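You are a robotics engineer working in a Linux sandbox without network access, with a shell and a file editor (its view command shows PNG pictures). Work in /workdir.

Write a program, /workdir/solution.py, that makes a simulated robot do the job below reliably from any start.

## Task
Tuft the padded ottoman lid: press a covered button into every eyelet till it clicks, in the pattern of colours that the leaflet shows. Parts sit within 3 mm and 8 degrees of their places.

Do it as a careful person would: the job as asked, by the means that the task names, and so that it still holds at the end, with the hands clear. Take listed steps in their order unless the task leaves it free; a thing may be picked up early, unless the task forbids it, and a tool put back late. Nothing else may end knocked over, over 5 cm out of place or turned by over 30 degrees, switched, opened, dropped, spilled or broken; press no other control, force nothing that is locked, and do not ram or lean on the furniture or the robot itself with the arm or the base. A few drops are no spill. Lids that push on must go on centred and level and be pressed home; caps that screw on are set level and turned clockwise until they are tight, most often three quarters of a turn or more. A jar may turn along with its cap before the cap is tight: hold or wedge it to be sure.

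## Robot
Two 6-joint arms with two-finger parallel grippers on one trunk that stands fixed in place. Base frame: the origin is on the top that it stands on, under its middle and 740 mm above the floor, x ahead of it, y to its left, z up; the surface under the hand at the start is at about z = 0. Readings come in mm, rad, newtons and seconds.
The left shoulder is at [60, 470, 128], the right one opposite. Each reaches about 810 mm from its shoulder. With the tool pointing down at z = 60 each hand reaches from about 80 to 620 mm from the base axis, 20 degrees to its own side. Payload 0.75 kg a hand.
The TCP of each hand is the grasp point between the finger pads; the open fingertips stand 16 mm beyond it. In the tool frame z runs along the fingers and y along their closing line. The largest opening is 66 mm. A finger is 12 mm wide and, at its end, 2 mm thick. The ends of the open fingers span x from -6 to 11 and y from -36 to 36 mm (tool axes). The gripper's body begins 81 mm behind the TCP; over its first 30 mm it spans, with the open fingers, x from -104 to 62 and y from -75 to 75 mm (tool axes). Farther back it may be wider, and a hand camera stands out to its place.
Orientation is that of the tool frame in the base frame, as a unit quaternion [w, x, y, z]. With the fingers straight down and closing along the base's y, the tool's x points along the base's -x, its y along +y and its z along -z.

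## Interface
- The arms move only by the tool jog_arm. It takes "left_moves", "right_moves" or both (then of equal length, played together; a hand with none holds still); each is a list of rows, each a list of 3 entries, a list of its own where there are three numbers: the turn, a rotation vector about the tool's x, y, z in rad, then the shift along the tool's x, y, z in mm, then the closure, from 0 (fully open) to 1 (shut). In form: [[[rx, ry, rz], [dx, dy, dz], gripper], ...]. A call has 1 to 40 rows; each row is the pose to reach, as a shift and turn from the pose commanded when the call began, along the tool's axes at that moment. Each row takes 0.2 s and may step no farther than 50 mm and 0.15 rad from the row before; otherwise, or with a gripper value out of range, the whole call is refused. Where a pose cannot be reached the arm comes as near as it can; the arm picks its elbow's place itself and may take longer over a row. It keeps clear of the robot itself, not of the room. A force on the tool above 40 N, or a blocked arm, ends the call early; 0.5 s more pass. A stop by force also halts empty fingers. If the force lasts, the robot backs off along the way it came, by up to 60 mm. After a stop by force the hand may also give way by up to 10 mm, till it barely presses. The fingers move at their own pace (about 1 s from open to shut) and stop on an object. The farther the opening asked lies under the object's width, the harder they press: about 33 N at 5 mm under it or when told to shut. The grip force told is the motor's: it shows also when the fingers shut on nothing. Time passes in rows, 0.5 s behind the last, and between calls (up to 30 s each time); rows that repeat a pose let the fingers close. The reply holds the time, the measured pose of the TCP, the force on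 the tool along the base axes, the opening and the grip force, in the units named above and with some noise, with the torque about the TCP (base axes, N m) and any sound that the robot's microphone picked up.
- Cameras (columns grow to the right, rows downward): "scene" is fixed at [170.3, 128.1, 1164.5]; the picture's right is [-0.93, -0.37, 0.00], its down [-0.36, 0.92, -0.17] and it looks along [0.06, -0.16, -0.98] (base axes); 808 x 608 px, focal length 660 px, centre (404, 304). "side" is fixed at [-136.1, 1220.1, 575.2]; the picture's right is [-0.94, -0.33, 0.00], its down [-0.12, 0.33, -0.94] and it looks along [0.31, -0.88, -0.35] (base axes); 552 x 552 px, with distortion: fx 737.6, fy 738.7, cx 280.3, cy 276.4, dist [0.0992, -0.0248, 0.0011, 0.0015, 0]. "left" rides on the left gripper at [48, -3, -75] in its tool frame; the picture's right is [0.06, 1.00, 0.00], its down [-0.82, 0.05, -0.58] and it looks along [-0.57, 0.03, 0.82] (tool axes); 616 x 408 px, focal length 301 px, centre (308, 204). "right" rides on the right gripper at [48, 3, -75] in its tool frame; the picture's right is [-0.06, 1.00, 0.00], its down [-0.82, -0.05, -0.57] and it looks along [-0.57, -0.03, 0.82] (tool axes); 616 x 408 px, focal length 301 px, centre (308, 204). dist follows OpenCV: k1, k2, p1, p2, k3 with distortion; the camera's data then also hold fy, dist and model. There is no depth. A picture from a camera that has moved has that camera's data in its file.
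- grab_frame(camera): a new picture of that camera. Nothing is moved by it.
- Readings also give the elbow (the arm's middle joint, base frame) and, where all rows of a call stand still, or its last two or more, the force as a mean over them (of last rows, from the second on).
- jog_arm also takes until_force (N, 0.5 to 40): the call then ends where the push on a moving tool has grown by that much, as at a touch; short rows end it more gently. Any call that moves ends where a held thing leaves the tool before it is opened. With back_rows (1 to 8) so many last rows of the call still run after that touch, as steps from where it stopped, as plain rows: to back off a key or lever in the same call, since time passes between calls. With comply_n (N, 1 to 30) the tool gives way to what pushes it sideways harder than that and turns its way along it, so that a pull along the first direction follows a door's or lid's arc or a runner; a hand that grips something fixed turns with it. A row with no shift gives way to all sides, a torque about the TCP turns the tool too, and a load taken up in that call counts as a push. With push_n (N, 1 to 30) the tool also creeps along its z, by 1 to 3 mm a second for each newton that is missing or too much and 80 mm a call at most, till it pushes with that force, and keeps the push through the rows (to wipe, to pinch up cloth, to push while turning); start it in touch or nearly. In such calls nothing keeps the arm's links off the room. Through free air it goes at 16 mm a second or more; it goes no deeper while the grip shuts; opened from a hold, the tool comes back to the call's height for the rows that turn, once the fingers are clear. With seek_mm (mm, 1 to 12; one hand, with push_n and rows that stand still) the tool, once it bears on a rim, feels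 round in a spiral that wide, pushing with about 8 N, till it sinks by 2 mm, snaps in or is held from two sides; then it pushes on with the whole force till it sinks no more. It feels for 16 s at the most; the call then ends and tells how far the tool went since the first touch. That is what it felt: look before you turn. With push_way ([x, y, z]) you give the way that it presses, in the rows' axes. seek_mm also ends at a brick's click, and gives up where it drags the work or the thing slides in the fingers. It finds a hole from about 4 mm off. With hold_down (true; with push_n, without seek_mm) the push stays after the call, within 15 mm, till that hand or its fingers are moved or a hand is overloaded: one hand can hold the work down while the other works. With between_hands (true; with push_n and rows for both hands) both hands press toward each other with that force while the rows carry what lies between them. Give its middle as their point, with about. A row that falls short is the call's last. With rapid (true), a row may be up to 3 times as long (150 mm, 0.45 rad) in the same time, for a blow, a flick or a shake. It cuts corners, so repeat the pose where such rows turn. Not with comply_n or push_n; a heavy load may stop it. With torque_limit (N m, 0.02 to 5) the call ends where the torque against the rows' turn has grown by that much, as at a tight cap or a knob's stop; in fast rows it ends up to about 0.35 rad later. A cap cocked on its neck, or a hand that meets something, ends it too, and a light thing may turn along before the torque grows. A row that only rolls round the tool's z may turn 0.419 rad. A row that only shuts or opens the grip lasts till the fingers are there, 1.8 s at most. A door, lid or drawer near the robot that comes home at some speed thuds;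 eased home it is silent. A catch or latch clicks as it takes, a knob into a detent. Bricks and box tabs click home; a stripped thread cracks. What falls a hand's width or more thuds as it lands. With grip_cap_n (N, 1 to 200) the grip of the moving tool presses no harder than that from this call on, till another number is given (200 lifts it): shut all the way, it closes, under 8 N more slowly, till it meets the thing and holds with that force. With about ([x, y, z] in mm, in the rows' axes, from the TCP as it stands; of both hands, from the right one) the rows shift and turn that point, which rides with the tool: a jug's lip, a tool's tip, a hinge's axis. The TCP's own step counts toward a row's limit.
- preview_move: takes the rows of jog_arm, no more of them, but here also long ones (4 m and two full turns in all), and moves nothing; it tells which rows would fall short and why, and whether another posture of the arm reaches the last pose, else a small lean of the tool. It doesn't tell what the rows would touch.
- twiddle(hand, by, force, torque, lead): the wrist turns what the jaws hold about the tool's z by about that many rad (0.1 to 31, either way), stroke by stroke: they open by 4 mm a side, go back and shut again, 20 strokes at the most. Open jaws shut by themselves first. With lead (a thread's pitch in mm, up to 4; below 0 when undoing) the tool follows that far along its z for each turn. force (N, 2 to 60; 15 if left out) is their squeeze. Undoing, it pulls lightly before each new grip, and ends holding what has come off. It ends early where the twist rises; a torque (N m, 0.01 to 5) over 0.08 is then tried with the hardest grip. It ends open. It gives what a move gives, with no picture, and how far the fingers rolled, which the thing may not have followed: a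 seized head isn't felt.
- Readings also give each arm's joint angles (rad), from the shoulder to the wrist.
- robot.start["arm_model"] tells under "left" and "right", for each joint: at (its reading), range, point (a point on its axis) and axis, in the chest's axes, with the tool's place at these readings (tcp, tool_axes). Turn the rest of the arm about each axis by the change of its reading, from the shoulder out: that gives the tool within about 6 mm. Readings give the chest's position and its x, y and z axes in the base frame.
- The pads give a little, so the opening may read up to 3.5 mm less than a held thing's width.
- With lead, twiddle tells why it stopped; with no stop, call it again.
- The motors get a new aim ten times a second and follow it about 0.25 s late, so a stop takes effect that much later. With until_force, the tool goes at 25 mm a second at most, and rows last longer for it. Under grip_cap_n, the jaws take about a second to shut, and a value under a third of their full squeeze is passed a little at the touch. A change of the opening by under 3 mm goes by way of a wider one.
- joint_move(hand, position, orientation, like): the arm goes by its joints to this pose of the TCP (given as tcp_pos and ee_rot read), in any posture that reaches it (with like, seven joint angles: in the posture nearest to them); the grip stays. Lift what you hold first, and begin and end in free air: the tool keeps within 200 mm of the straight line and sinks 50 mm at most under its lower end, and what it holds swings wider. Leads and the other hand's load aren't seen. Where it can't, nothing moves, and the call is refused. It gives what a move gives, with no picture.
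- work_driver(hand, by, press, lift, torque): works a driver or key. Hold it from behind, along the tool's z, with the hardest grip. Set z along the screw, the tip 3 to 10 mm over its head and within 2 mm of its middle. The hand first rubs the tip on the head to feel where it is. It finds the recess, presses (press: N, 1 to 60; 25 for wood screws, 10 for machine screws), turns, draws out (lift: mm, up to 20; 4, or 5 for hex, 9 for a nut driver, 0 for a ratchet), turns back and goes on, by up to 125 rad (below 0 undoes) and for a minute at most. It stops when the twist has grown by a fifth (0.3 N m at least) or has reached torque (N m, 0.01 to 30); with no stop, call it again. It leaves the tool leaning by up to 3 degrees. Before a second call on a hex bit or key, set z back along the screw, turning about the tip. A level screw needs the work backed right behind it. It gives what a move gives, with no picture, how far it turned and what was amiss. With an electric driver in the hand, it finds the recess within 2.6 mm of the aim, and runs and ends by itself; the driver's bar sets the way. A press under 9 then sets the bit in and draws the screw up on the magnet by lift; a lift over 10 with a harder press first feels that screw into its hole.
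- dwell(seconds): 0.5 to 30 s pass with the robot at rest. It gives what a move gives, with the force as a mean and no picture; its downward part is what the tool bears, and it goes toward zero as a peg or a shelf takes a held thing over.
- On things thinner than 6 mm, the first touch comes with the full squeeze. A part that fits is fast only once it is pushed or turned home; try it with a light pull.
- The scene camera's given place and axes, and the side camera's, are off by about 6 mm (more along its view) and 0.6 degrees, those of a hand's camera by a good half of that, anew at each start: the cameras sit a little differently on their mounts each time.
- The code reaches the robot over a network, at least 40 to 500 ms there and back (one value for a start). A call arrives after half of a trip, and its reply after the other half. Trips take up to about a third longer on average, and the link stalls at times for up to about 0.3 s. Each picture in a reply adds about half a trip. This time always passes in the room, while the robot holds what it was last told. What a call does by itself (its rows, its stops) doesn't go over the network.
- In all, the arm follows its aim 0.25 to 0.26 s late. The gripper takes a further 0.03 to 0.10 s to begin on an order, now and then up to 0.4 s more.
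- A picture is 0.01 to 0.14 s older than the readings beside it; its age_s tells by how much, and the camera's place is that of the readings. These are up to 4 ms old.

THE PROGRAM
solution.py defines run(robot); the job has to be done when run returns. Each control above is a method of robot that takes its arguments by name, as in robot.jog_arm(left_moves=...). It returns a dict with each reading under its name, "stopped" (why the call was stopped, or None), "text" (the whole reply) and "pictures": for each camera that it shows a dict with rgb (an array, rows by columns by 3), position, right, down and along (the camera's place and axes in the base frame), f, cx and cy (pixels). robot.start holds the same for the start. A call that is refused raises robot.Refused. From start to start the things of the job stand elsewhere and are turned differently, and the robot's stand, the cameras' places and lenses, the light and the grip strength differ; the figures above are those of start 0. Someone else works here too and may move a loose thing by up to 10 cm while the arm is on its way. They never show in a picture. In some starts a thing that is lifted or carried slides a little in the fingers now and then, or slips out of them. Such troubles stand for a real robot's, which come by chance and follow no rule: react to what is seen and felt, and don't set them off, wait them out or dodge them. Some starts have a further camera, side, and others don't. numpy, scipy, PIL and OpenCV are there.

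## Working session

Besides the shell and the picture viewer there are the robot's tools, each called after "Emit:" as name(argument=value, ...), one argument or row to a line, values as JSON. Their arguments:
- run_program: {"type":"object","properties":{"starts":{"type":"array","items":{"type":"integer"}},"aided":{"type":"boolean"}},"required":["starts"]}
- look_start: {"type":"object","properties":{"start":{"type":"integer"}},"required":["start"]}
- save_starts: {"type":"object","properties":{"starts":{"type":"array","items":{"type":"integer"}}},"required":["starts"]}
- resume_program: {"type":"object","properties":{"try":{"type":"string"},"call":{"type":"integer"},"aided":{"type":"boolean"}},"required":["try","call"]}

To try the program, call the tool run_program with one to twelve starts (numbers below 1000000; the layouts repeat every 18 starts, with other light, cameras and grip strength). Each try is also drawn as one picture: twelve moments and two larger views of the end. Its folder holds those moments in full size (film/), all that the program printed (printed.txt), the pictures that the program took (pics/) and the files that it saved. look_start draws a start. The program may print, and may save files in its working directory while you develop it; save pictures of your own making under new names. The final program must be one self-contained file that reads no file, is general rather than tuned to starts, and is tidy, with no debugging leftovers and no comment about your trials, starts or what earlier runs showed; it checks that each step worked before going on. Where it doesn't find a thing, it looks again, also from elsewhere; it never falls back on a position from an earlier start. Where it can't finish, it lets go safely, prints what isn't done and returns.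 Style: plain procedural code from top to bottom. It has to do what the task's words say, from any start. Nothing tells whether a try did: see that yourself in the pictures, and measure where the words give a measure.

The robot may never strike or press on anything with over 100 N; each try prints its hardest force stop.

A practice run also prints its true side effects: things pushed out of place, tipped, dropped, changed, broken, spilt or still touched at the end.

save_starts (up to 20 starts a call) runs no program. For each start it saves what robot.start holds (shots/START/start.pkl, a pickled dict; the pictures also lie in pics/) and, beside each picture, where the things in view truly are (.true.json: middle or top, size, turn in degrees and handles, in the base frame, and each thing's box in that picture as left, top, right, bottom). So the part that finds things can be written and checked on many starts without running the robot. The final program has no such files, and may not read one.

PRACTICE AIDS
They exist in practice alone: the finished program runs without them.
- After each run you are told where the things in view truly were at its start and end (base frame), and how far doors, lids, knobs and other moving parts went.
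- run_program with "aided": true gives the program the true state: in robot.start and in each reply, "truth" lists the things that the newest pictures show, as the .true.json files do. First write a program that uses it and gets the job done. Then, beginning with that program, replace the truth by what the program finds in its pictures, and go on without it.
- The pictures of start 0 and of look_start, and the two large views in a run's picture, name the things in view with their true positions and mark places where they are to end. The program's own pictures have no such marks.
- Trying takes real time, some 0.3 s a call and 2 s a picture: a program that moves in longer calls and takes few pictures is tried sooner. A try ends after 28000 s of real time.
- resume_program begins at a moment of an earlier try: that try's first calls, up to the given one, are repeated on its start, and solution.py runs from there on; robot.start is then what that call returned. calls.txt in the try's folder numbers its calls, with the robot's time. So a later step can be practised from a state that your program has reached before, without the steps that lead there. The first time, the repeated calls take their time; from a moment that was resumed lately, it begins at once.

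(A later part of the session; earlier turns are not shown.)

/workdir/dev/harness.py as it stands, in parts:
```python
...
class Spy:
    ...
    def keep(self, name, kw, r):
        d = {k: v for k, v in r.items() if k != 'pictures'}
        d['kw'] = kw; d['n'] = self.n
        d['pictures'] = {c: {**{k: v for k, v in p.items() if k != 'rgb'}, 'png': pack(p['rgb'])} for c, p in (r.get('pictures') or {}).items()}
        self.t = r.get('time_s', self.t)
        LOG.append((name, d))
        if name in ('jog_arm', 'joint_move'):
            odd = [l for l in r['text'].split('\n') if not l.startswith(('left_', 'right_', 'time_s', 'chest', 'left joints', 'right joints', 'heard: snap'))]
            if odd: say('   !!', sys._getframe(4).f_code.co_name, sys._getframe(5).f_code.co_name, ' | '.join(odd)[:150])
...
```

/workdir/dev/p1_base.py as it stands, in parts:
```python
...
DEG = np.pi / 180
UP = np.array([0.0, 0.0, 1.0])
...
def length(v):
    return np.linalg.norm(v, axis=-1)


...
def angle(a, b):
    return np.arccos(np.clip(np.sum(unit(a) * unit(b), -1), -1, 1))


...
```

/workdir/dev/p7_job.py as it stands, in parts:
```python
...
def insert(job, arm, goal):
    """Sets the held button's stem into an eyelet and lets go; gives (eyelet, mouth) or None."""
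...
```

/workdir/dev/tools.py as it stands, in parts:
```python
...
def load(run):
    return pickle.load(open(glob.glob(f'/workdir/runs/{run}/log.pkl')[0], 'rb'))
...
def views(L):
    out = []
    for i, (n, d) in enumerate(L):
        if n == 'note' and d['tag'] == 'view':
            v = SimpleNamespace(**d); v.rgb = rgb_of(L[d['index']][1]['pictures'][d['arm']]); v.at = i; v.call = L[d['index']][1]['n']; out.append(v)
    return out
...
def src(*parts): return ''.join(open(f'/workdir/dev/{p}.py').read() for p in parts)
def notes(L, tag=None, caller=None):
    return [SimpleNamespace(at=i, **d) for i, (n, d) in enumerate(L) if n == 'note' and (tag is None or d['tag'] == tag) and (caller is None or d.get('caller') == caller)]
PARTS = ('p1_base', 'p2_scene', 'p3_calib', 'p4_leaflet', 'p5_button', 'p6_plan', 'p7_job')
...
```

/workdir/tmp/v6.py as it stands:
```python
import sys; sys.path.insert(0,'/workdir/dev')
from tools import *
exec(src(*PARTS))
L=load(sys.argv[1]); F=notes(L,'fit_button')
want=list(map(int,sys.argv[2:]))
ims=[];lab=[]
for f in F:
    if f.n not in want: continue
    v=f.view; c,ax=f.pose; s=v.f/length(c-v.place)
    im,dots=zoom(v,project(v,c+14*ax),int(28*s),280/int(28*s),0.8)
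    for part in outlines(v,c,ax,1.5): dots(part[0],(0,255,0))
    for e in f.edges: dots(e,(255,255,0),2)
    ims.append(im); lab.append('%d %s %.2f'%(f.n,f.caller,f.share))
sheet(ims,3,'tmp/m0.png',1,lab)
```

Emit:
run_program(
  starts=[1,13],
  aided=true,
)

```text
start 1: the program ran to its end; ended at 2125 s after 827 calls; force stops 4, the hardest at 49 N; side effects: none; picture: runs/011_start1/film.png
truly, at the start (base frame, mm): padded ottoman lid middle [332.0, -62.0, 25.0], turned -90.0 degrees; covered button middle [134.0, 299.0, 15.0], turned 30.0 degrees; covered button middle [47.0, -149.0, 15.0], turned -9.0 degrees; covered button middle [378.0, 189.0, 15.0], turned -92.0 degrees; covered button middle [210.0, 347.0, 15.0], turned 71.0 degrees; covered button middle [134.0, -299.0, 15.0], turned -104.0 degrees; covered button middle [519.0, 280.0, 15.0], turned 10.0 degrees; covered button middle [358.0, 380.0, 15.0], turned -19.0 degrees; covered button middle [154.0, -383.0, 15.0], turned 76.0 degrees; covered button middle [200.0, -463.0, 15.0], turned -73.0 degrees; covered button middle [280.0, 379.0, 15.0], turned 157.0 degrees; covered button middle [214.0, -344.0, 15.0], turned -103.0 degrees; covered button middle [355.0, -466.0, 15.0], turned -18.0 degrees; covered button middle [165.0, 223.0, 15.0], turned -3.0 degrees; button block middle [345.0, -355.0, 11.0], turned -90.0 degrees; leaflet middle [581.0, 20.0, 133.0], turned -88.0 degrees
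truly, at the end (base frame, mm): padded ottoman lid middle [332.0, -62.0, 25.0], turned -90.0 degrees; covered button middle [332.0, 98.0, 39.0], turned 73.0 degrees; covered button middle [331.0, -142.0, 39.0], turned -108.0 degrees; covered button middle [332.0, -62.0, 39.0], turned 132.0 degrees; covered button middle [272.0, 58.0, 39.0], turned 84.0 degrees; covered button middle [331.0, -222.0, 39.0], turned -164.0 degrees; covered button middle [391.0, -182.0, 39.0], turned 56.0 degrees; covered button middle [392.0, 58.0, 39.0], turned 3.0 degrees; covered button middle [154.0, -383.0, 15.0], turned 76.0 degrees; covered button middle [271.0, -102.0, 39.0], turned -105.0 degrees; covered button middle [272.0, -22.0, 39.0], turned -112.0 degrees; covered button middle [392.0, -22.0, 39.0], turned 150.0 degrees; covered button middle [271.0, -182.0, 39.0], turned 28.0 degrees; covered button middle [332.0, 18.0, 39.0], turned 92.0 degrees; painted drawer middle [293.0, 648.0, 85.0], turned -88.0 degrees; corner block middle [160.0, -750.0, 18.0], turned 180.0 degrees
Not done: no button is pressed home for blue at eyelet 11.
t 2124 real 3175 turns 45 fails [' 106  262 find_mouth None', ' 111  282 find_mouth None', ' 142  356 find_mouth None', ' 147  375 hover None', ' 167  430 find_mouth None', ' 170  437 hover None', ' 180  471 travel False', ' 192  497 hover None', ' 215  558 find_mouth None', ' 217  564 hover None', ' 232  604 line_up False [ 5.9 -5.1  7.2]', ' 233  606 pick False right [ 1.  0. 12.]']

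start 13: the program ran to its end; ended at 1078 s after 388 calls; force stops 0; side effects: none; picture: runs/011_start13/film.png
truly, at the start (base frame, mm): padded ottoman lid middle [338.0, 47.0, 25.0], turned -90.0 degrees; covered button middle [137.0, 140.0, 15.0], turned 108.0 degrees; covered button middle [135.0, -323.0, 15.0], turned -158.0 degrees; covered button middle [102.0, 212.0, 15.0], turned -35.0 degrees; covered button middle [196.0, 402.0, 15.0], turned 180.0 degrees; covered button middle [454.0, -232.0, 15.0], turned 72.0 degrees; covered button middle [556.0, 377.0, 15.0], turned 31.0 degrees; covered button middle [534.0, 395.0, 15.0], turned -82.0 degrees; covered button middle [491.0, -143.0, 15.0], turned 171.0 degrees; covered button middle [432.0, -417.0, 15.0], turned 119.0 degrees; covered button middle [402.0, 450.0, 15.0], turned 115.0 degrees; covered button middle [136.0, -13.0, 15.0], turned -104.0 degrees; covered button middle [517.0, -238.0, 15.0], turned -74.0 degrees; covered button middle [524.0, 316.0, 13.0], turned 130.0 degrees; button block middle [295.0, -244.0, 11.0], turned -94.0 degrees; button block middle [346.0, 329.0, 11.0], turned -87.0 degrees
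truly, at the end (base frame, mm): padded ottoman lid middle [338.0, 47.0, 25.0], turned -90.0 degrees; covered button middle [137.0, 140.0, 15.0], turned 108.0 degrees; covered button middle [135.0, -323.0, 15.0], turned -158.0 degrees; covered button middle [102.0, 212.0, 15.0], turned -35.0 degrees; covered button middle [196.0, 402.0, 15.0], turned 180.0 degrees; covered button middle [337.0, 46.0, 54.0], turned 101.0 degrees; covered button middle [556.0, 377.0, 15.0], turned 31.0 degrees; covered button middle [534.0, 395.0, 15.0], turned -82.0 degrees; covered button middle [491.0, -143.0, 15.0], turned 171.0 degrees; covered button middle [432.0, -417.0, 15.0], turned 119.0 degrees; covered button middle [402.0, 450.0, 15.0], turned 115.0 degrees; covered button middle [136.0, -13.0, 15.0], turned -104.0 degrees; covered button middle [517.0, -238.0, 15.0], turned -74.0 degrees; covered button middle [524.0, 316.0, 13.0], turned 130.0 degrees; corner block middle [160.0, -735.0, 18.0], turned 0.0 degrees; corner block middle [160.0, -650.0, 18.0], turned 180.0 degrees
Not done: no button is pressed home for white at eyelet 1, blue at eyelet 2, blue at eyelet 3, white at eyelet 4, red at eyelet 5, white at eyelet 6, red at eyelet 7, white at eyelet 8, red at eyelet 9, white at eyelet 10, blue at eyelet 11, blue at eyelet 12, white at eyelet 13.
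t 1078 real 1563 turns 44 fails ['  70  175 press False', '  73  186 travel False', '  74  187 travel False', '  74  187 inspect False left red [102. 2', '  78  201 travel False', '  80  208 travel False', '  80  208 inspect False right red [138. ', '  86  230 travel False', '  88  236 travel False', '  88  236 inspect False right red [334.6', '  92  246 travel False', '  93  248 travel False']
```

```bash
cd /workdir; grep -v line_up runs/011_start1/trace.txt | cut -c1-170 | head -230
```

```text
  37  101 calibrate True [333.5 -63.1  -0.5]
  44  125 read_pattern wbbwrwrwrwbbw
  46  132 ---- work_on red [ 134. -300.   22.] score 0.81 loose 13 seated 0
  49  140 inspect True right red [ 134.2 -298.5   20.1] t0 y-17
  53  149 descend -0.8 [-0.7 -0.4]
  55  152 pick True right [ 1.  0. 12.] s23 y0.00 gap 46 cost 0.6 direct True -> 24.1
  57  156 measure_hold True [ 1.6 -0.1  9.9] s23 y0.01
  57  156 hover 4 [-1.7 -1.4  0.6]
  59  161 descend 0.7 [0.1 0.7]
  65  170    !! move descend stopped in row 9 (right hand): the force on the tool changed by as much as was asked; the commanded pose now lies on the row's line, as far a
  65  170 descend 6.4 [-0.4  0.1]
  66  172 press True
  70  180 ---- work_on red [136. 300.  22.] score 0.76 loose 12 seated 1
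  73  190 inspect True left red [135.1 298.1  18.5] t0 y-12
  77  200 descend -0.2 [-0.8  0.1]
  79  203 pick True left [ 1.  0. 12.] s23 y0.00 gap 46 cost 0.6 direct True -> 23.9
  81  206 measure_hold True [ 0.9 -0.4  8.9] s23 y-0.00
  81  206 hover 8 [-1.8  0.5 -0.1]
  83  211 descend 0.5 [-1.  -1.4]
  89  220    !! move descend stopped in row 9 (left hand): the force on the tool changed by as much as was asked; the commanded pose now lies on the row's line, as far al
  89  220 descend 9.2 [0.6 0.1]
  90  222 press True
  94  231 ---- work_on red [382. 188.  22.] score 0.76 loose 11 seated 2
  96  240 inspect True left red [378.6 188.1  17.8] t0 y176
 101  252 descend 0.6 [-0.1 -0.9]
 103  255 pick True left [ 1.  0. 12.] s15 y0.00 gap 46 cost 2.7 direct True -> 24.1
 106  262 measure_hold True [ 0.3 -0.4 10.9] s15 y0.00
 106  262 find_mouth None
 111  282 measure_hold True [ 0.2 -0.4 11.1] s14 y0.01
 111  282 find_mouth None
 117  303 measure_hold True [ 2.8 -0.2 12.9] s18 y-0.05
 119  305 measure_hold True [ 2.8 -0.2 13.1] s17 y-0.04
 119  305 hover 6 [ 0.4 -0.9  0.6]
 122  312 descend -0.1 [ 0.6 -0.4]
 128  321 descend 8.7 [-0.2 -0.5]
 129  323 press True
 132  332 ---- work_on blue [284. 380.  22.] score 0.90 loose 10 seated 3
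 134  340 inspect True left blue [279.6 377.8  19.4] t0 y-178
 138  349 descend 1.4 [-0.3  0.3]
 140  352 pick True left [ 1.  0. 12.] s23 y0.00 gap 46 cost 0.6 direct True -> 24.5
 142  356 measure_hold True [ 1.7 -0.4 10.8] s22 y-0.01
 142  356 find_mouth None
 147  375 measure_hold True [ 1.6 -0.8 11.6] s21 y0.17
 147  375 hover None
 147  375 plan_lay_down True
 149  383 measure_hold True [ 1.5 -0.8 11.9] s20 y0.17
 150  386 descend 0.2 [-0.6 -1.2]
 155  397 ---- work_on blue [96. 92. 22.] score 0.89 loose 10 seated 3
 157  408 inspect True right blue [94.4 93.3  1.4] t34 y-93
 161  418 descend -2.8 [ 0.4 -1.6]
 163  421 pick True right [ 1.   0.  14.5] s30 y0.00 gap 46 cost 4.5 direct True -> 24.8
 165  426 measure_hold True [-0.4  0.6 10.6] s-12 y0.01
 167  430 measure_hold True [0.4 0.4 9.4] s-13 y0.05
 167  430 find_mouth None
 170  437 hover None
 170  437 plan_lay_down True
 173  449 measure_hold True [0.7 0.6 9.7] s-29 y0.02
 174  453 descend 0.1 [ 0.4 -0.9]
 179  464 ---- work_on blue [ 530. -406.   22.] score 0.88 loose 10 seated 3
 180  471    !! move follow_route stops so far: 1, the hardest at 40 N | stopped in row 18 (right hand): the force on the tool passed its limit at 40 N (the readings are 
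 180  471 travel False
 181  474    !! move follow_route stops so far: 1, the hardest at 40 N
 182  474 inspect True right blue [ 530.7 -411.3    4.7] t51 y30
 183  479    !! move follow_route stops so far: 1, the hardest at 40 N
 184  482    !! move follow_route stops so far: 1, the hardest at 40 N
 186  484    !! g pick stops so far: 1, the hardest at 40 N
 187  486    !! move descend stops so far: 1, the hardest at 40 N
 187  486 descend -0.3 [0.8 1.4]
 188  487    !! pick g stops so far: 1, the hardest at 40 N
 189  489    !! move rise stops so far: 1, the hardest at 40 N
 189  489 pick True right [ 1.   0.  14.5] s38 y0.00 gap 46 cost 6.1 direct True -> 24.8
 190  494    !! move follow_route stops so far: 1, the hardest at 40 N
 191  497    !! move follow_route stops so far: 1, the hardest at 40 N
 192  497 measure_hold True [1.4 0.  6. ] s-12 y0.04
 192  497 hover None
 192  497 plan_lay_down True
 193  508    !! move follow_route stops so far: 1, the hardest at 40 N
 194  508 measure_hold True [1.7 0.1 6.2] s-19 y0.01
 195  512    !! move descend stops so far: 1, the hardest at 40 N
 195  512 descend 3.2 [ 3.6 -0.6]
 196  513    !! let_go lay_down stops so far: 1, the hardest at 40 N
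 197  515    !! move rise stops so far: 1, the hardest at 40 N
 198  520    !! move follow_route stops so far: 1, the hardest at 40 N
 199  523    !! move follow_route stops so far: 1, the hardest at 40 N
 200  524    !! tuft do_job stops so far: 1, the hardest at 40 N
 201  524 ---- work_on blue [ 532. -404.   22.] score 0.90 loose 10 seated 3
 202  531    !! move follow_route stops so far: 1, the hardest at 40 N
 203  531 inspect True right blue [ 532.7 -408.5    2.1] t50 y34
 204  536    !! move follow_route stops so far: 1, the hardest at 40 N
 205  540    !! move follow_route stops so far: 1, the hardest at 40 N
 207  542    !! g pick stops so far: 1, the hardest at 40 N
 208  544    !! move descend stops so far: 1, the hardest at 40 N
 208  544 descend 0.3 [-0.7  1.1]
 209  545    !! pick g stops so far: 1, the hardest at 40 N
 210  547    !! move rise stops so far: 1, the hardest at 40 N
 210  547 pick True right [ 1.   0.  14.5] s23 y0.00 gap 46 cost 5.2 direct True -> 23.3
 211  552    !! move follow_route stops so far: 1, the hardest at 40 N
 212  555    !! move follow_route stops so far: 1, the hardest at 40 N
 213  555 measure_hold True [3.7 0.6 9.4] s-7 y-0.02
 214  558    !! move follow_route stops so far: 1, the hardest at 40 N
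 215  558 measure_hold True [ 5.6 -0.2  5.3] s-8 y0.13
 215  558 find_mouth None
 216  564    !! move follow_route stops so far: 1, the hardest at 40 N
 217  564 hover None
 217  564 plan_lay_down True
 218  573    !! move follow_route stops so far: 1, the hardest at 40 N
 219  576    !! move follow_route stops so far: 1, the hardest at 40 N
 220  576 measure_hold True [ 5.5 -0.1  5.4] s-8 y0.03
 221  579    !! move descend stops so far: 1, the hardest at 40 N
 221  579 descend -1.1 [ 0.7 -0.2]
 222  580    !! let_go lay_down stops so far: 1, the hardest at 40 N
 223  582    !! move rise stops so far: 1, the hardest at 40 N
 224  587    !! move follow_route stops so far: 1, the hardest at 40 N
 225  590    !! move follow_route stops so far: 1, the hardest at 40 N
 226  590 ---- work_on blue [ 200. -464.   22.] score 0.86 loose 10 seated 3
 227  595    !! move follow_route stops so far: 1, the hardest at 40 N
 228  595 inspect True right blue [ 198.7 -463.1   20.1] t0 y-2
 229  600    !! move follow_route stops so far: 1, the hardest at 40 N
 230  602    !! move follow_route stops so far: 1, the hardest at 40 N
 232  604    !! g pick right hand out of reach, approached as far as the arm can: row 5 (row 5: the arm would meet the robot's body; short by 7.0 mm and 0.017 rad) | stop
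 233  606    !! move rise stops so far: 1, the hardest at 40 N
 233  606 pick False right [ 1.  0. 12.] s23 y0.00 gap 46 cost 0.8 direct True -> 46.2
 234  611    !! move follow_route stops so far: 1, the hardest at 40 N
 235  614    !! move follow_route stops so far: 1, the hardest at 40 N
 236  615    !! tuft do_job stops so far: 1, the hardest at 40 N
 237  615 ---- work_on blue [ 200. -464.   22.] score 0.86 loose 10 seated 3
 238  620    !! move follow_route stops so far: 1, the hardest at 40 N
 239  620 inspect True right blue [ 198.5 -462.5   17.3] t1 y-0
 240  626    !! move follow_route stops so far: 1, the hardest at 40 N
 241  629    !! move follow_route stops so far: 1, the hardest at 40 N
 243  631    !! g pick right hand out of reach, approached as far as the arm can: row 4 (row 4: the arm would meet the robot's body; short by 4.0 mm and 0.0 rad) | stops 
 244  633    !! move rise stops so far: 1, the hardest at 40 N
 244  633 pick False right [ 1.  0. 12.] s23 y0.00 gap 46 cost 1.0 direct True -> 46.1
 245  638    !! move follow_route stops so far: 1, the hardest at 40 N
 246  639    !! tuft do_job stops so far: 1, the hardest at 40 N
 247  639 ---- work_on blue [ 154. -384.   22.] score 0.84 loose 10 seated 3
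 248  646    !! move follow_route stops so far: 1, the hardest at 40 N
 249  646 inspect True right blue [ 153.7 -382.2   19. ] t0 y6
 250  652    !! move follow_route right hand out of reach, approached as far as the arm can: row 23 (row 23: the arm would meet the robot's body; short by 8.0 mm and 0.12
 250  652 travel False
 250  652 pick False right [ 1.  0. 12.] s23 y0.00 gap 46 cost 2.1 direct True -> 45.8
 251  657    !! move follow_route stops so far: 1, the hardest at 40 N
 252  661    !! move follow_route stops so far: 1, the hardest at 40 N
 253  662    !! tuft do_job stops so far: 1, the hardest at 40 N
 254  662 ---- work_on blue [ 154. -384.   22.] score 0.85 loose 10 seated 3
 255  668    !! move follow_route stops so far: 1, the hardest at 40 N
 256  668 inspect True right blue [ 153.6 -382.5   17.8] t0 y-0
 257  673    !! move follow_route right hand out of reach, approached as far as the arm can: row 16 (row 16: the arm would meet the robot's body; short by 4.0 mm and 0.15
 257  673 travel False
 257  673 pick False right [ 1.  0. 12.] s30 y0.00 gap 46 cost 3.8 direct True -> 45.8
 258  678    !! move follow_route stops so far: 1, the hardest at 40 N
 259  679    !! tuft do_job stops so far: 1, the hardest at 40 N
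 260  679 ---- work_on blue [ 176. -314.   22.] score 0.87 loose 10 seated 3
 261  686    !! move follow_route stops so far: 1, the hardest at 40 N
 262  686 inspect True right blue [ 173.5 -316.6    1.1] t1 y141
 263  692    !! move follow_route stops so far: 1, the hardest at 40 N
 265  694    !! g pick stops so far: 1, the hardest at 40 N
 266  697    !! move descend stops so far: 1, the hardest at 40 N
 266  697 descend -0.2 [-0.5 -0.7]
 267  698    !! pick g stops so far: 1, the hardest at 40 N
 268  700    !! move rise stops so far: 1, the hardest at 40 N
 268  700 pick True right [ 1.   0.  14.5] s23 y0.00 gap 46 cost 4.8 direct True -> 24.7
 269  704    !! move follow_route stops so far: 1, the hardest at 40 N
 270  704 measure_hold False [ 1.   0.  14.5] s23 y0.00
 270  704 hover None
 270  704 plan_lay_down True
 271  711    !! move follow_route stops so far: 1, the hardest at 40 N
 272  711 measure_hold False [ 1.   0.  14.5] s23 y0.00
 273  715    !! move descend stops so far: 1, the hardest at 40 N
 273  715 descend -0.7 [-0.6 -0.5]
 274  716    !! let_go lay_down stops so far: 1, the hardest at 40 N
 275  718    !! move rise stops so far: 1, the hardest at 40 N
 276  723    !! move follow_route stops so far: 1, the hardest at 40 N
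 277  724    !! move follow_route stops so far: 1, the hardest at 40 N
 278  724 ---- work_on blue [126. -50.  22.] score 1.00 loose 10 seated 3
 279  735    !! move follow_route stops so far: 1, the hardest at 40 N
 280  735 inspect True left blue [125.7 -50.7  13.5] t58 y141
 281  745    !! move follow_route stops so far: 1, the hardest at 40 N
 282  751    !! move follow_route stops so far: 1, the hardest at 40 N
 284  753    !! g pick stops so far: 1, the hardest at 40 N
 285  756    !! move descend stops so far: 1, the hardest at 40 N
 285  756 descend -0.4 [-0.7  0.2]
 286  757    !! pick g stops so far: 1, the hardest at 40 N
 287  759    !! move rise stops so far: 1, the hardest at 40 N
 287  759 pick True right [ 1.  0. 12.] s38 y0.00 gap 46 cost 2.0 direct True -> 24.4
 288  763    !! move follow_route stops so far: 1, the hardest at 40 N
 289  763 measure_hold True [ 0.5  0.1 11.3] s36 y-0.03
 289  763 hover 11 [ 0.5 -0.8  0.6]
 290  766    !! g insert stops so far: 1, the hardest at 40 N
 291  768    !! move descend stops so far: 1, the hardest at 40 N
 291  768 descend 2.1 [0.9 0.4]
 292  769    !! let_go insert stops so far: 1, the hardest at 40 N
 293  771    !! move rise stops so far: 1, the hardest at 40 N
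 295  773    !! press g stops so far: 1, the hardest at 40 N
 296  775    !! g press stops so far: 1, the hardest at 40 N
 297  777    !! move descend stops so far: 1, the hardest at 40 N
 297  777 descend 7.8 [-0.9  3. ]
 298  779    !! move rise stops so far: 1, the hardest at 40 N
 298  779 press True
 299  786    !! move follow_route stops so far: 1, the hardest at 40 N
 300  786 ---- work_on blue [ 530. -420.   22.] score 0.98 loose 9 seated 4
 301  793    !! move follow_route stops so far: 2, the hardest at 48 N | stopped in row 18 (right hand): the force on the tool passed its limit at 48 N (the readings are 
 301  793 travel False
 302  798    !! move follow_route stops so far: 2, the hardest at 48 N
 303  798 inspect True right blue [ 530.3 -421.1    7.3] t100 y-83
 304  801    !! move follow_route stops so far: 2, the hardest at 48 N
 306  803    !! g pick stops so far: 2, the hardest at 48 N
 307  806    !! move descend stops so far: 2, the hardest at 48 N
 307  806 descend -1.8 [-1.1  0.1]
 308  807    !! pick g stops so far: 2, the hardest at 48 N
 309  809    !! move rise stops so far: 2, the hardest at 48 N
 309  809 pick True right [ 1.   0.  14.5] s75 y0.00 gap 46 cost 21.7 direct False -> 24.1
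 309  809 plan_lay_down True
 310  817    !! move follow_route stops so far: 2, the hardest at 48 N
 311  817 measure_hold True [ 3.5 -0.2 10.9] s74 y0.05
 312  820    !! move descend stops so far: 2, the hardest at 48 N
 312  820 descend -0.2 [6.1 1.9]
 313  822    !! let_go lay_down stops so far: 2, the hardest at 48 N
 314  823    !! move rise stops so far: 2, the hardest at 48 N
 315  829    !! move follow_route stops so far: 2, the hardest at 48 N
 316  830    !! move follow_route stops so far: 2, the hardest at 48 N
 317  831    !! tuft do_job stops so far: 2, the hardest at 48 N
 318  831 ---- work_on blue [138. -78.  22.] score 1.03 loose 9 seated 4
 319  843    !! move follow_route stops so far: 2, the hardest at 48 N
 320  843 inspect True left blue [135.6 -80.   13.5] t58 y-125
 321  853    !! move follow_route stops so far: 2, the hardest at 48 N
 322  858    !! move follow_route stops so far: 2, the hardest at 48 N
 323  859    !! move follow_route stops so far: 2, the hardest at 48 N
 325  862    !! g pick stops so far: 2, the hardest at 48 N
 326  864    !! move descend stops so far: 2, the hardest at 48 N
```

```bash
cd /workdir && cut -c1-170 runs/011_start13/trace.txt | head -50
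```

```text
  37   93 calibrate True [339.5  52.9   0.7]
  44  117 read_pattern wbbwrwrwrwbbw
  46  125 ---- work_on red [ 450. -222.   22.] score 0.96 loose 13 seated 0
  48  132 inspect True right red [ 457.5 -224.9    6.8] t3 y-178
  51  138 line_up True [-0.4  0.   0.6]
  52  141 descend -2.0 [-0.8 -0.8]
  54  143 pick True right [ 1.   0.  14.5] s23 y0.00 gap 46 cost 2.7 direct True -> 24.6
  56  146 measure_hold True [-0.7 -0.  10.9] s33 y-0.01
  58  149 measure_hold True [-0.8 -0.1 11. ] s32 y-0.01
  58  149 hover 6 [-0.1 -0.8  0.5]
  59  152 line_up True [0.6 0.9 3.2]
  60  154 descend -2.9 [-1.1 -0.5]
  65  160 line_up True [0.4 1.3 4.6]
  66  163    !! move descend stopped in row 11 (right hand): the force on the tool changed by as much as was asked; the commanded pose now lies on the row's line, as far 
  67  166 descend 14.1 [ 3.6 10. ]
  68  170 descend 16.8 [ 4.3 11.6]
  69  173 descend 20.9 [ 5.1 14.8]
  70  175 press False
  72  183 ---- work_on red [102. 216.  22.] score 0.89 loose 13 seated 0
  73  186 travel False
  74  187 travel False
  74  187 inspect False left red [102. 216.  22.] t0 y-180
  76  189 ---- work_on red [138. 144.  22.] score 0.89 loose 13 seated 0
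  78  201 travel False
  80  208 travel False
  80  208 inspect False right red [138. 144.  22.] t0 y-180
  83  216 ---- work_on red [334.6  50.2  57. ] score 0.89 loose 13 seated 0
  86  230 travel False
  88  236 travel False
  88  236 inspect False right red [334.6  50.2  57. ] t0 y-180
  91  243 ---- work_on red [102. 216.  22.] score 0.49 loose 13 seated 0
  92  246 travel False
  93  248 travel False
  93  248 inspect False left red [102. 216.  22.] t0 y-180
  95  250 ---- work_on red [334.6  50.2  57. ] score 0.51 loose 13 seated 0
  97  261 travel False
  98  265 travel False
  98  265 inspect False right red [334.6  50.2  57. ] t0 y-180
 102  275 ---- work_on red [138. 144.  22.] score 0.49 loose 13 seated 0
 104  287 travel False
 106  294 travel False
 106  294 inspect False right red [138. 144.  22.] t0 y-180
 108  303 ---- work_on red [102. 216.  22.] score 0.27 loose 13 seated 0
 109  307 travel False
 110  308 travel False
 110  308 inspect False left red [102. 216.  22.] t0 y-180
 112  310 ---- work_on red [138. 144.  22.] score 0.27 loose 12 seated 0
 114  321 travel False
 115  323 travel False
 115  323 inspect False right red [138. 144.  22.] t0 y-180
```

```bash
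cd /workdir && sed -i "s/'heard: snap'))\]/'heard: snap', 'stops so far'))]/" dev/harness.py && cat > tmp/v7.py <<'E'
# all fits against truth (aided runs)
import sys; sys.path.insert(0,'/workdir/dev')
from tools import *
exec(src(*PARTS))
L=load(sys.argv[1]); V=views(L)
for f in notes(L,'fit_button'):
    v=[v for v in V if v.at<f.at][-1]; c,ax=f.pose
    T=[t for t in L[v.index][1].get('truth',[]) if t['name']=='covered button']
    if not T: print(f.n,f.caller,'no truth'); continue
    t=min(T,key=lambda t:length(c-t['centre']))
    print(f.n,v.arm[0],f.caller[:7],f.guess['colour'],'%.2f'%f.share,'mid',(c+6.85*ax).round(1),'t%.0f'%(angle(ax,-UP)/DEG),'true',t['centre'],t['tilt'],'err',(c+6.85*ax-t['centre']).round(1))
E
python3 tmp/v7.py 011_start1 | awk '$1<330'; python3 tmp/v7.py 011_start13
```

```text
49 r inspect red 1.00 mid [ 134.2 -298.5   13.2] t0 true [134.0, -299.0, 15.0] 0 err [ 0.2  0.5 -1.8]
51 r pick red 0.99 mid [ 132.7 -297.7   13.3] t1 true [134.0, -299.0, 15.0] 0 err [-1.3  1.3 -1.7]
57 r measure red 0.96 mid [ 330.4 -225.5   73.8] t1 true [331.0, -224.0, 74.0] 1 err [-0.6 -1.5 -0.2]
62 r press red 0.97 mid [ 331.4 -221.9   38.7] t1 true [331.0, -221.0, 41.0] 0 err [ 0.4 -0.9 -2.3]
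73 l inspect red 0.99 mid [135.2 298.1  11.7] t0 true [134.0, 299.0, 15.0] 0 err [ 1.2 -0.9 -3.3]
75 l pick red 0.97 mid [133.1 296.9   9.9] t0 true [134.0, 299.0, 15.0] 0 err [-0.9 -2.1 -5.1]
81 l measure red 0.94 mid [332.9  99.4  72.3] t1 true [333.0, 102.0, 73.0] 1 err [-0.1 -2.6 -0.7]
86 l press red 1.00 mid [333.1  95.5  39.7] t1 true [333.0, 98.0, 41.0] 0 err [ 0.1 -2.5 -1.3]
96 l inspect red 1.00 mid [378.6 188.1  10.9] t0 true [378.0, 189.0, 15.0] 0 err [ 0.6 -0.9 -4.1]
99 l pick red 0.95 mid [380.  189.6  15.1] t0 true [378.0, 189.0, 15.0] 0 err [2.  0.6 0.1]
106 l measure red 0.97 mid [331.1 -64.9  69.4] t1 true [328.0, -62.0, 70.0] 1 err [ 3.1 -2.9 -0.6]
111 l measure red 0.99 mid [333.4 -62.5  67.6] t1 true [333.0, -60.0, 69.0] 1 err [ 0.4 -2.5 -1.4]
117 l measure red 0.97 mid [330.1 -59.4  65.4] t5 true [329.0, -57.0, 66.0] 7 err [ 1.1 -2.4 -0.6]
119 l measure red 0.97 mid [333.2 -63.5  70.6] t1 true [331.0, -60.0, 71.0] 3 err [ 2.2 -3.5 -0.4]
125 l press red 1.00 mid [333.8 -65.1  38.1] t1 true [332.0, -62.0, 41.0] 0 err [ 1.8 -3.1 -2.9]
134 l inspect blue 0.96 mid [279.6 377.8  12.5] t0 true [280.0, 379.0, 15.0] 0 err [-0.4 -1.2 -2.5]
136 l pick blue 1.00 mid [282.9 378.5  12.4] t1 true [280.0, 379.0, 15.0] 0 err [ 2.9 -0.5 -2.6]
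142 l measure blue 0.86 mid [272.2 -20.8  70.2] t1 true [271.0, -19.0, 70.0] 1 err [ 1.2 -1.8  0.2]
147 l measure blue 0.99 mid [395.3 -21.1  69.4] t10 true [394.0, -19.0, 69.0] 10 err [ 1.3 -2.1  0.4]
149 l measure blue 0.97 mid [ 89.6 126.9  38.8] t56 true [89.0, 128.0, 42.0] 57 err [ 0.6 -1.1 -3.2]
157 r inspect blue 0.89 mid [94.2 89.4 -4.2] t34 true [93.0, 92.0, 12.0] 180 err [  1.2  -2.6 -16.2]
159 r pick blue 0.68 mid [96.2 92.4  0.7] t24 true [93.0, 92.0, 12.0] 180 err [  3.2   0.4 -11.3]
165 r measure blue 0.84 mid [397.6 -24.   74.6] t42 true [392.0, -31.0, 86.0] 144 err [  5.6   7.  -11.4]
167 r measure blue 0.85 mid [ 274.1 -103.2   72. ] t3 true [274.0, -103.0, 87.0] 168 err [  0.1  -0.2 -15. ]
173 r measure blue 0.89 mid [ 532.7 -414.2   40.9] t71 true [539.0, -423.0, 48.0] 132 err [-6.3  8.8 -7.1]
182 r inspect blue 0.87 mid [ 535.4 -408.6    0.5] t51 true [532.0, -408.0, 12.0] 180 err [  3.4  -0.6 -11.5]
185 r pick blue 0.81 mid [ 531.5 -409.8   -1.6] t28 true [532.0, -408.0, 12.0] 180 err [ -0.5  -1.8 -13.6]
192 r measure blue 0.95 mid [393.1 -27.5  87.4] t50 true [381.0, -28.0, 95.0] 130 err [12.1  0.5 -7.6]
194 r measure blue 0.93 mid [ 532.1 -415.6   47.8] t63 true [539.0, -424.0, 54.0] 125 err [-6.9  8.4 -6.2]
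203 r inspect blue 0.86 mid [ 537.  -405.6   -2.3] t50 true [534.0, -406.0, 12.0] 180 err [  3.    0.4 -14.3]
206 r pick blue 0.86 mid [ 534.2 -407.6   -1.5] t34 true [534.0, -406.0, 12.0] 180 err [  0.2  -1.6 -13.5]
213 r measure blue 0.75 mid [ 390.  -102.2   76.4] t29 true [376.0, -104.0, 90.0] 131 err [ 14.    1.8 -13.6]
215 r measure blue 0.79 mid [ 272.4 -103.4   78.1] t8 true [268.0, -104.0, 91.0] 159 err [  4.4   0.6 -12.9]
220 r measure blue 0.83 mid [ 530.6 -414.    38.9] t55 true [535.0, -424.0, 44.0] 107 err [-4.4 10.  -5.1]
228 r inspect blue 1.00 mid [ 198.7 -463.1   13.2] t0 true [200.0, -463.0, 15.0] 0 err [-1.3 -0.1 -1.8]
231 r pick blue 1.00 mid [ 196.5 -461.5   12.7] t2 true [200.0, -463.0, 15.0] 0 err [-3.5  1.5 -2.3]
239 r inspect blue 0.94 mid [ 198.6 -462.5   10.5] t1 true [200.0, -463.0, 15.0] 0 err [-1.4  0.5 -4.5]
242 r pick blue 1.00 mid [ 197.4 -464.    13.9] t1 true [200.0, -463.0, 15.0] 0 err [-2.6 -1.  -1.1]
249 r inspect blue 1.00 mid [ 153.7 -382.2   12.2] t0 true [154.0, -383.0, 15.0] 0 err [-0.3  0.8 -2.8]
256 r inspect blue 0.97 mid [ 153.6 -382.5   10.9] t0 true [154.0, -383.0, 15.0] 0 err [-0.4  0.5 -4.1]
262 r inspect blue 0.97 mid [ 173.4 -316.5   -5.8] t1 true [174.0, -316.0, 12.0] 180 err [ -0.6  -0.5 -17.8]
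264 r pick blue 0.96 mid [ 174.4 -317.9   -3.4] t1 true [174.0, -316.0, 12.0] 180 err [  0.4  -1.9 -15.4]
270 r measure blue 0.39 mid [ 276.6 -112.2   76.7] t21 true [270.0, -102.0, 95.0] 116 err [  6.6 -10.2 -18.3]
272 r measure blue 0.33 mid [135.  -74.2  42.8] t78 true [129.0, -58.0, 53.0] 105 err [  6.  -16.2 -10.2]
280 l inspect blue 1.00 mid [121.2 -47.1   6.3] t58 true [120.0, -46.0, 10.0] 58 err [ 1.2 -1.1 -3.7]
283 r pick blue 1.00 mid [122.5 -47.1   9.3] t60 true [120.0, -46.0, 10.0] 58 err [ 2.5 -1.1 -0.7]
289 r measure blue 1.00 mid [392.4 -23.6  71.6] t2 true [389.0, -22.0, 71.0] 2 err [ 3.4 -1.6  0.6]
294 r press blue 0.99 mid [396.5 -23.8  40.3] t4 true [392.0, -22.0, 41.0] 0 err [ 4.5 -1.8 -0.7]
303 r inspect blue 0.98 mid [ 531.2 -427.8    8.4] t100 true [533.0, -427.0, 13.0] 97 err [-1.8 -0.8 -4.6]
305 r pick blue 0.93 mid [ 531.1 -428.9   10.9] t99 true [533.0, -427.0, 13.0] 97 err [-1.9 -1.9 -2.1]
311 r measure blue 0.92 mid [125.5 -81.7  41.3] t55 true [124.0, -82.0, 41.0] 52 err [1.5 0.3 0.3]
320 l inspect blue 0.98 mid [132.3 -84.8   6.1] t58 true [133.0, -82.0, 10.0] 58 err [-0.7 -2.8 -3.9]
324 r pick blue 1.00 mid [134.3 -81.7   9. ] t58 true [133.0, -82.0, 10.0] 58 err [ 1.3  0.3 -1. ]
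48 r inspect red 1.00 mid [ 457.1 -225.    -0.1] t3 true [454.0, -232.0, 15.0] 165 err [  3.1   7.  -15.1]
50 r pick red 0.94 mid [ 459.  -225.1   -0.5] t11 true [454.0, -232.0, 15.0] 165 err [  5.    6.9 -15.5]
56 r measure red 0.94 mid [ 340.4 -106.2   79.8] t9 true [337.0, -112.0, 94.0] 170 err [  3.4   5.8 -14.2]
58 r measure red 0.94 mid [338.8  52.4  67.6] t0 true [336.0, 46.0, 81.0] 178 err [  2.8   6.4 -13.4]
63 r press red 0.90 mid [339.3  52.6  39.3] t3 true [337.0, 46.0, 54.0] 172 err [  2.3   6.6 -14.7]
204 r inspect blue 1.00 mid [ 495.3 -135.7   12.8] t0 true [491.0, -143.0, 15.0] 0 err [ 4.3  7.3 -2.2]
```

```bash
cd /workdir && python3 tmp/v6.py 011_start1 142 147 157 165 182 203 262 270 303
```

```text
(no output)
```

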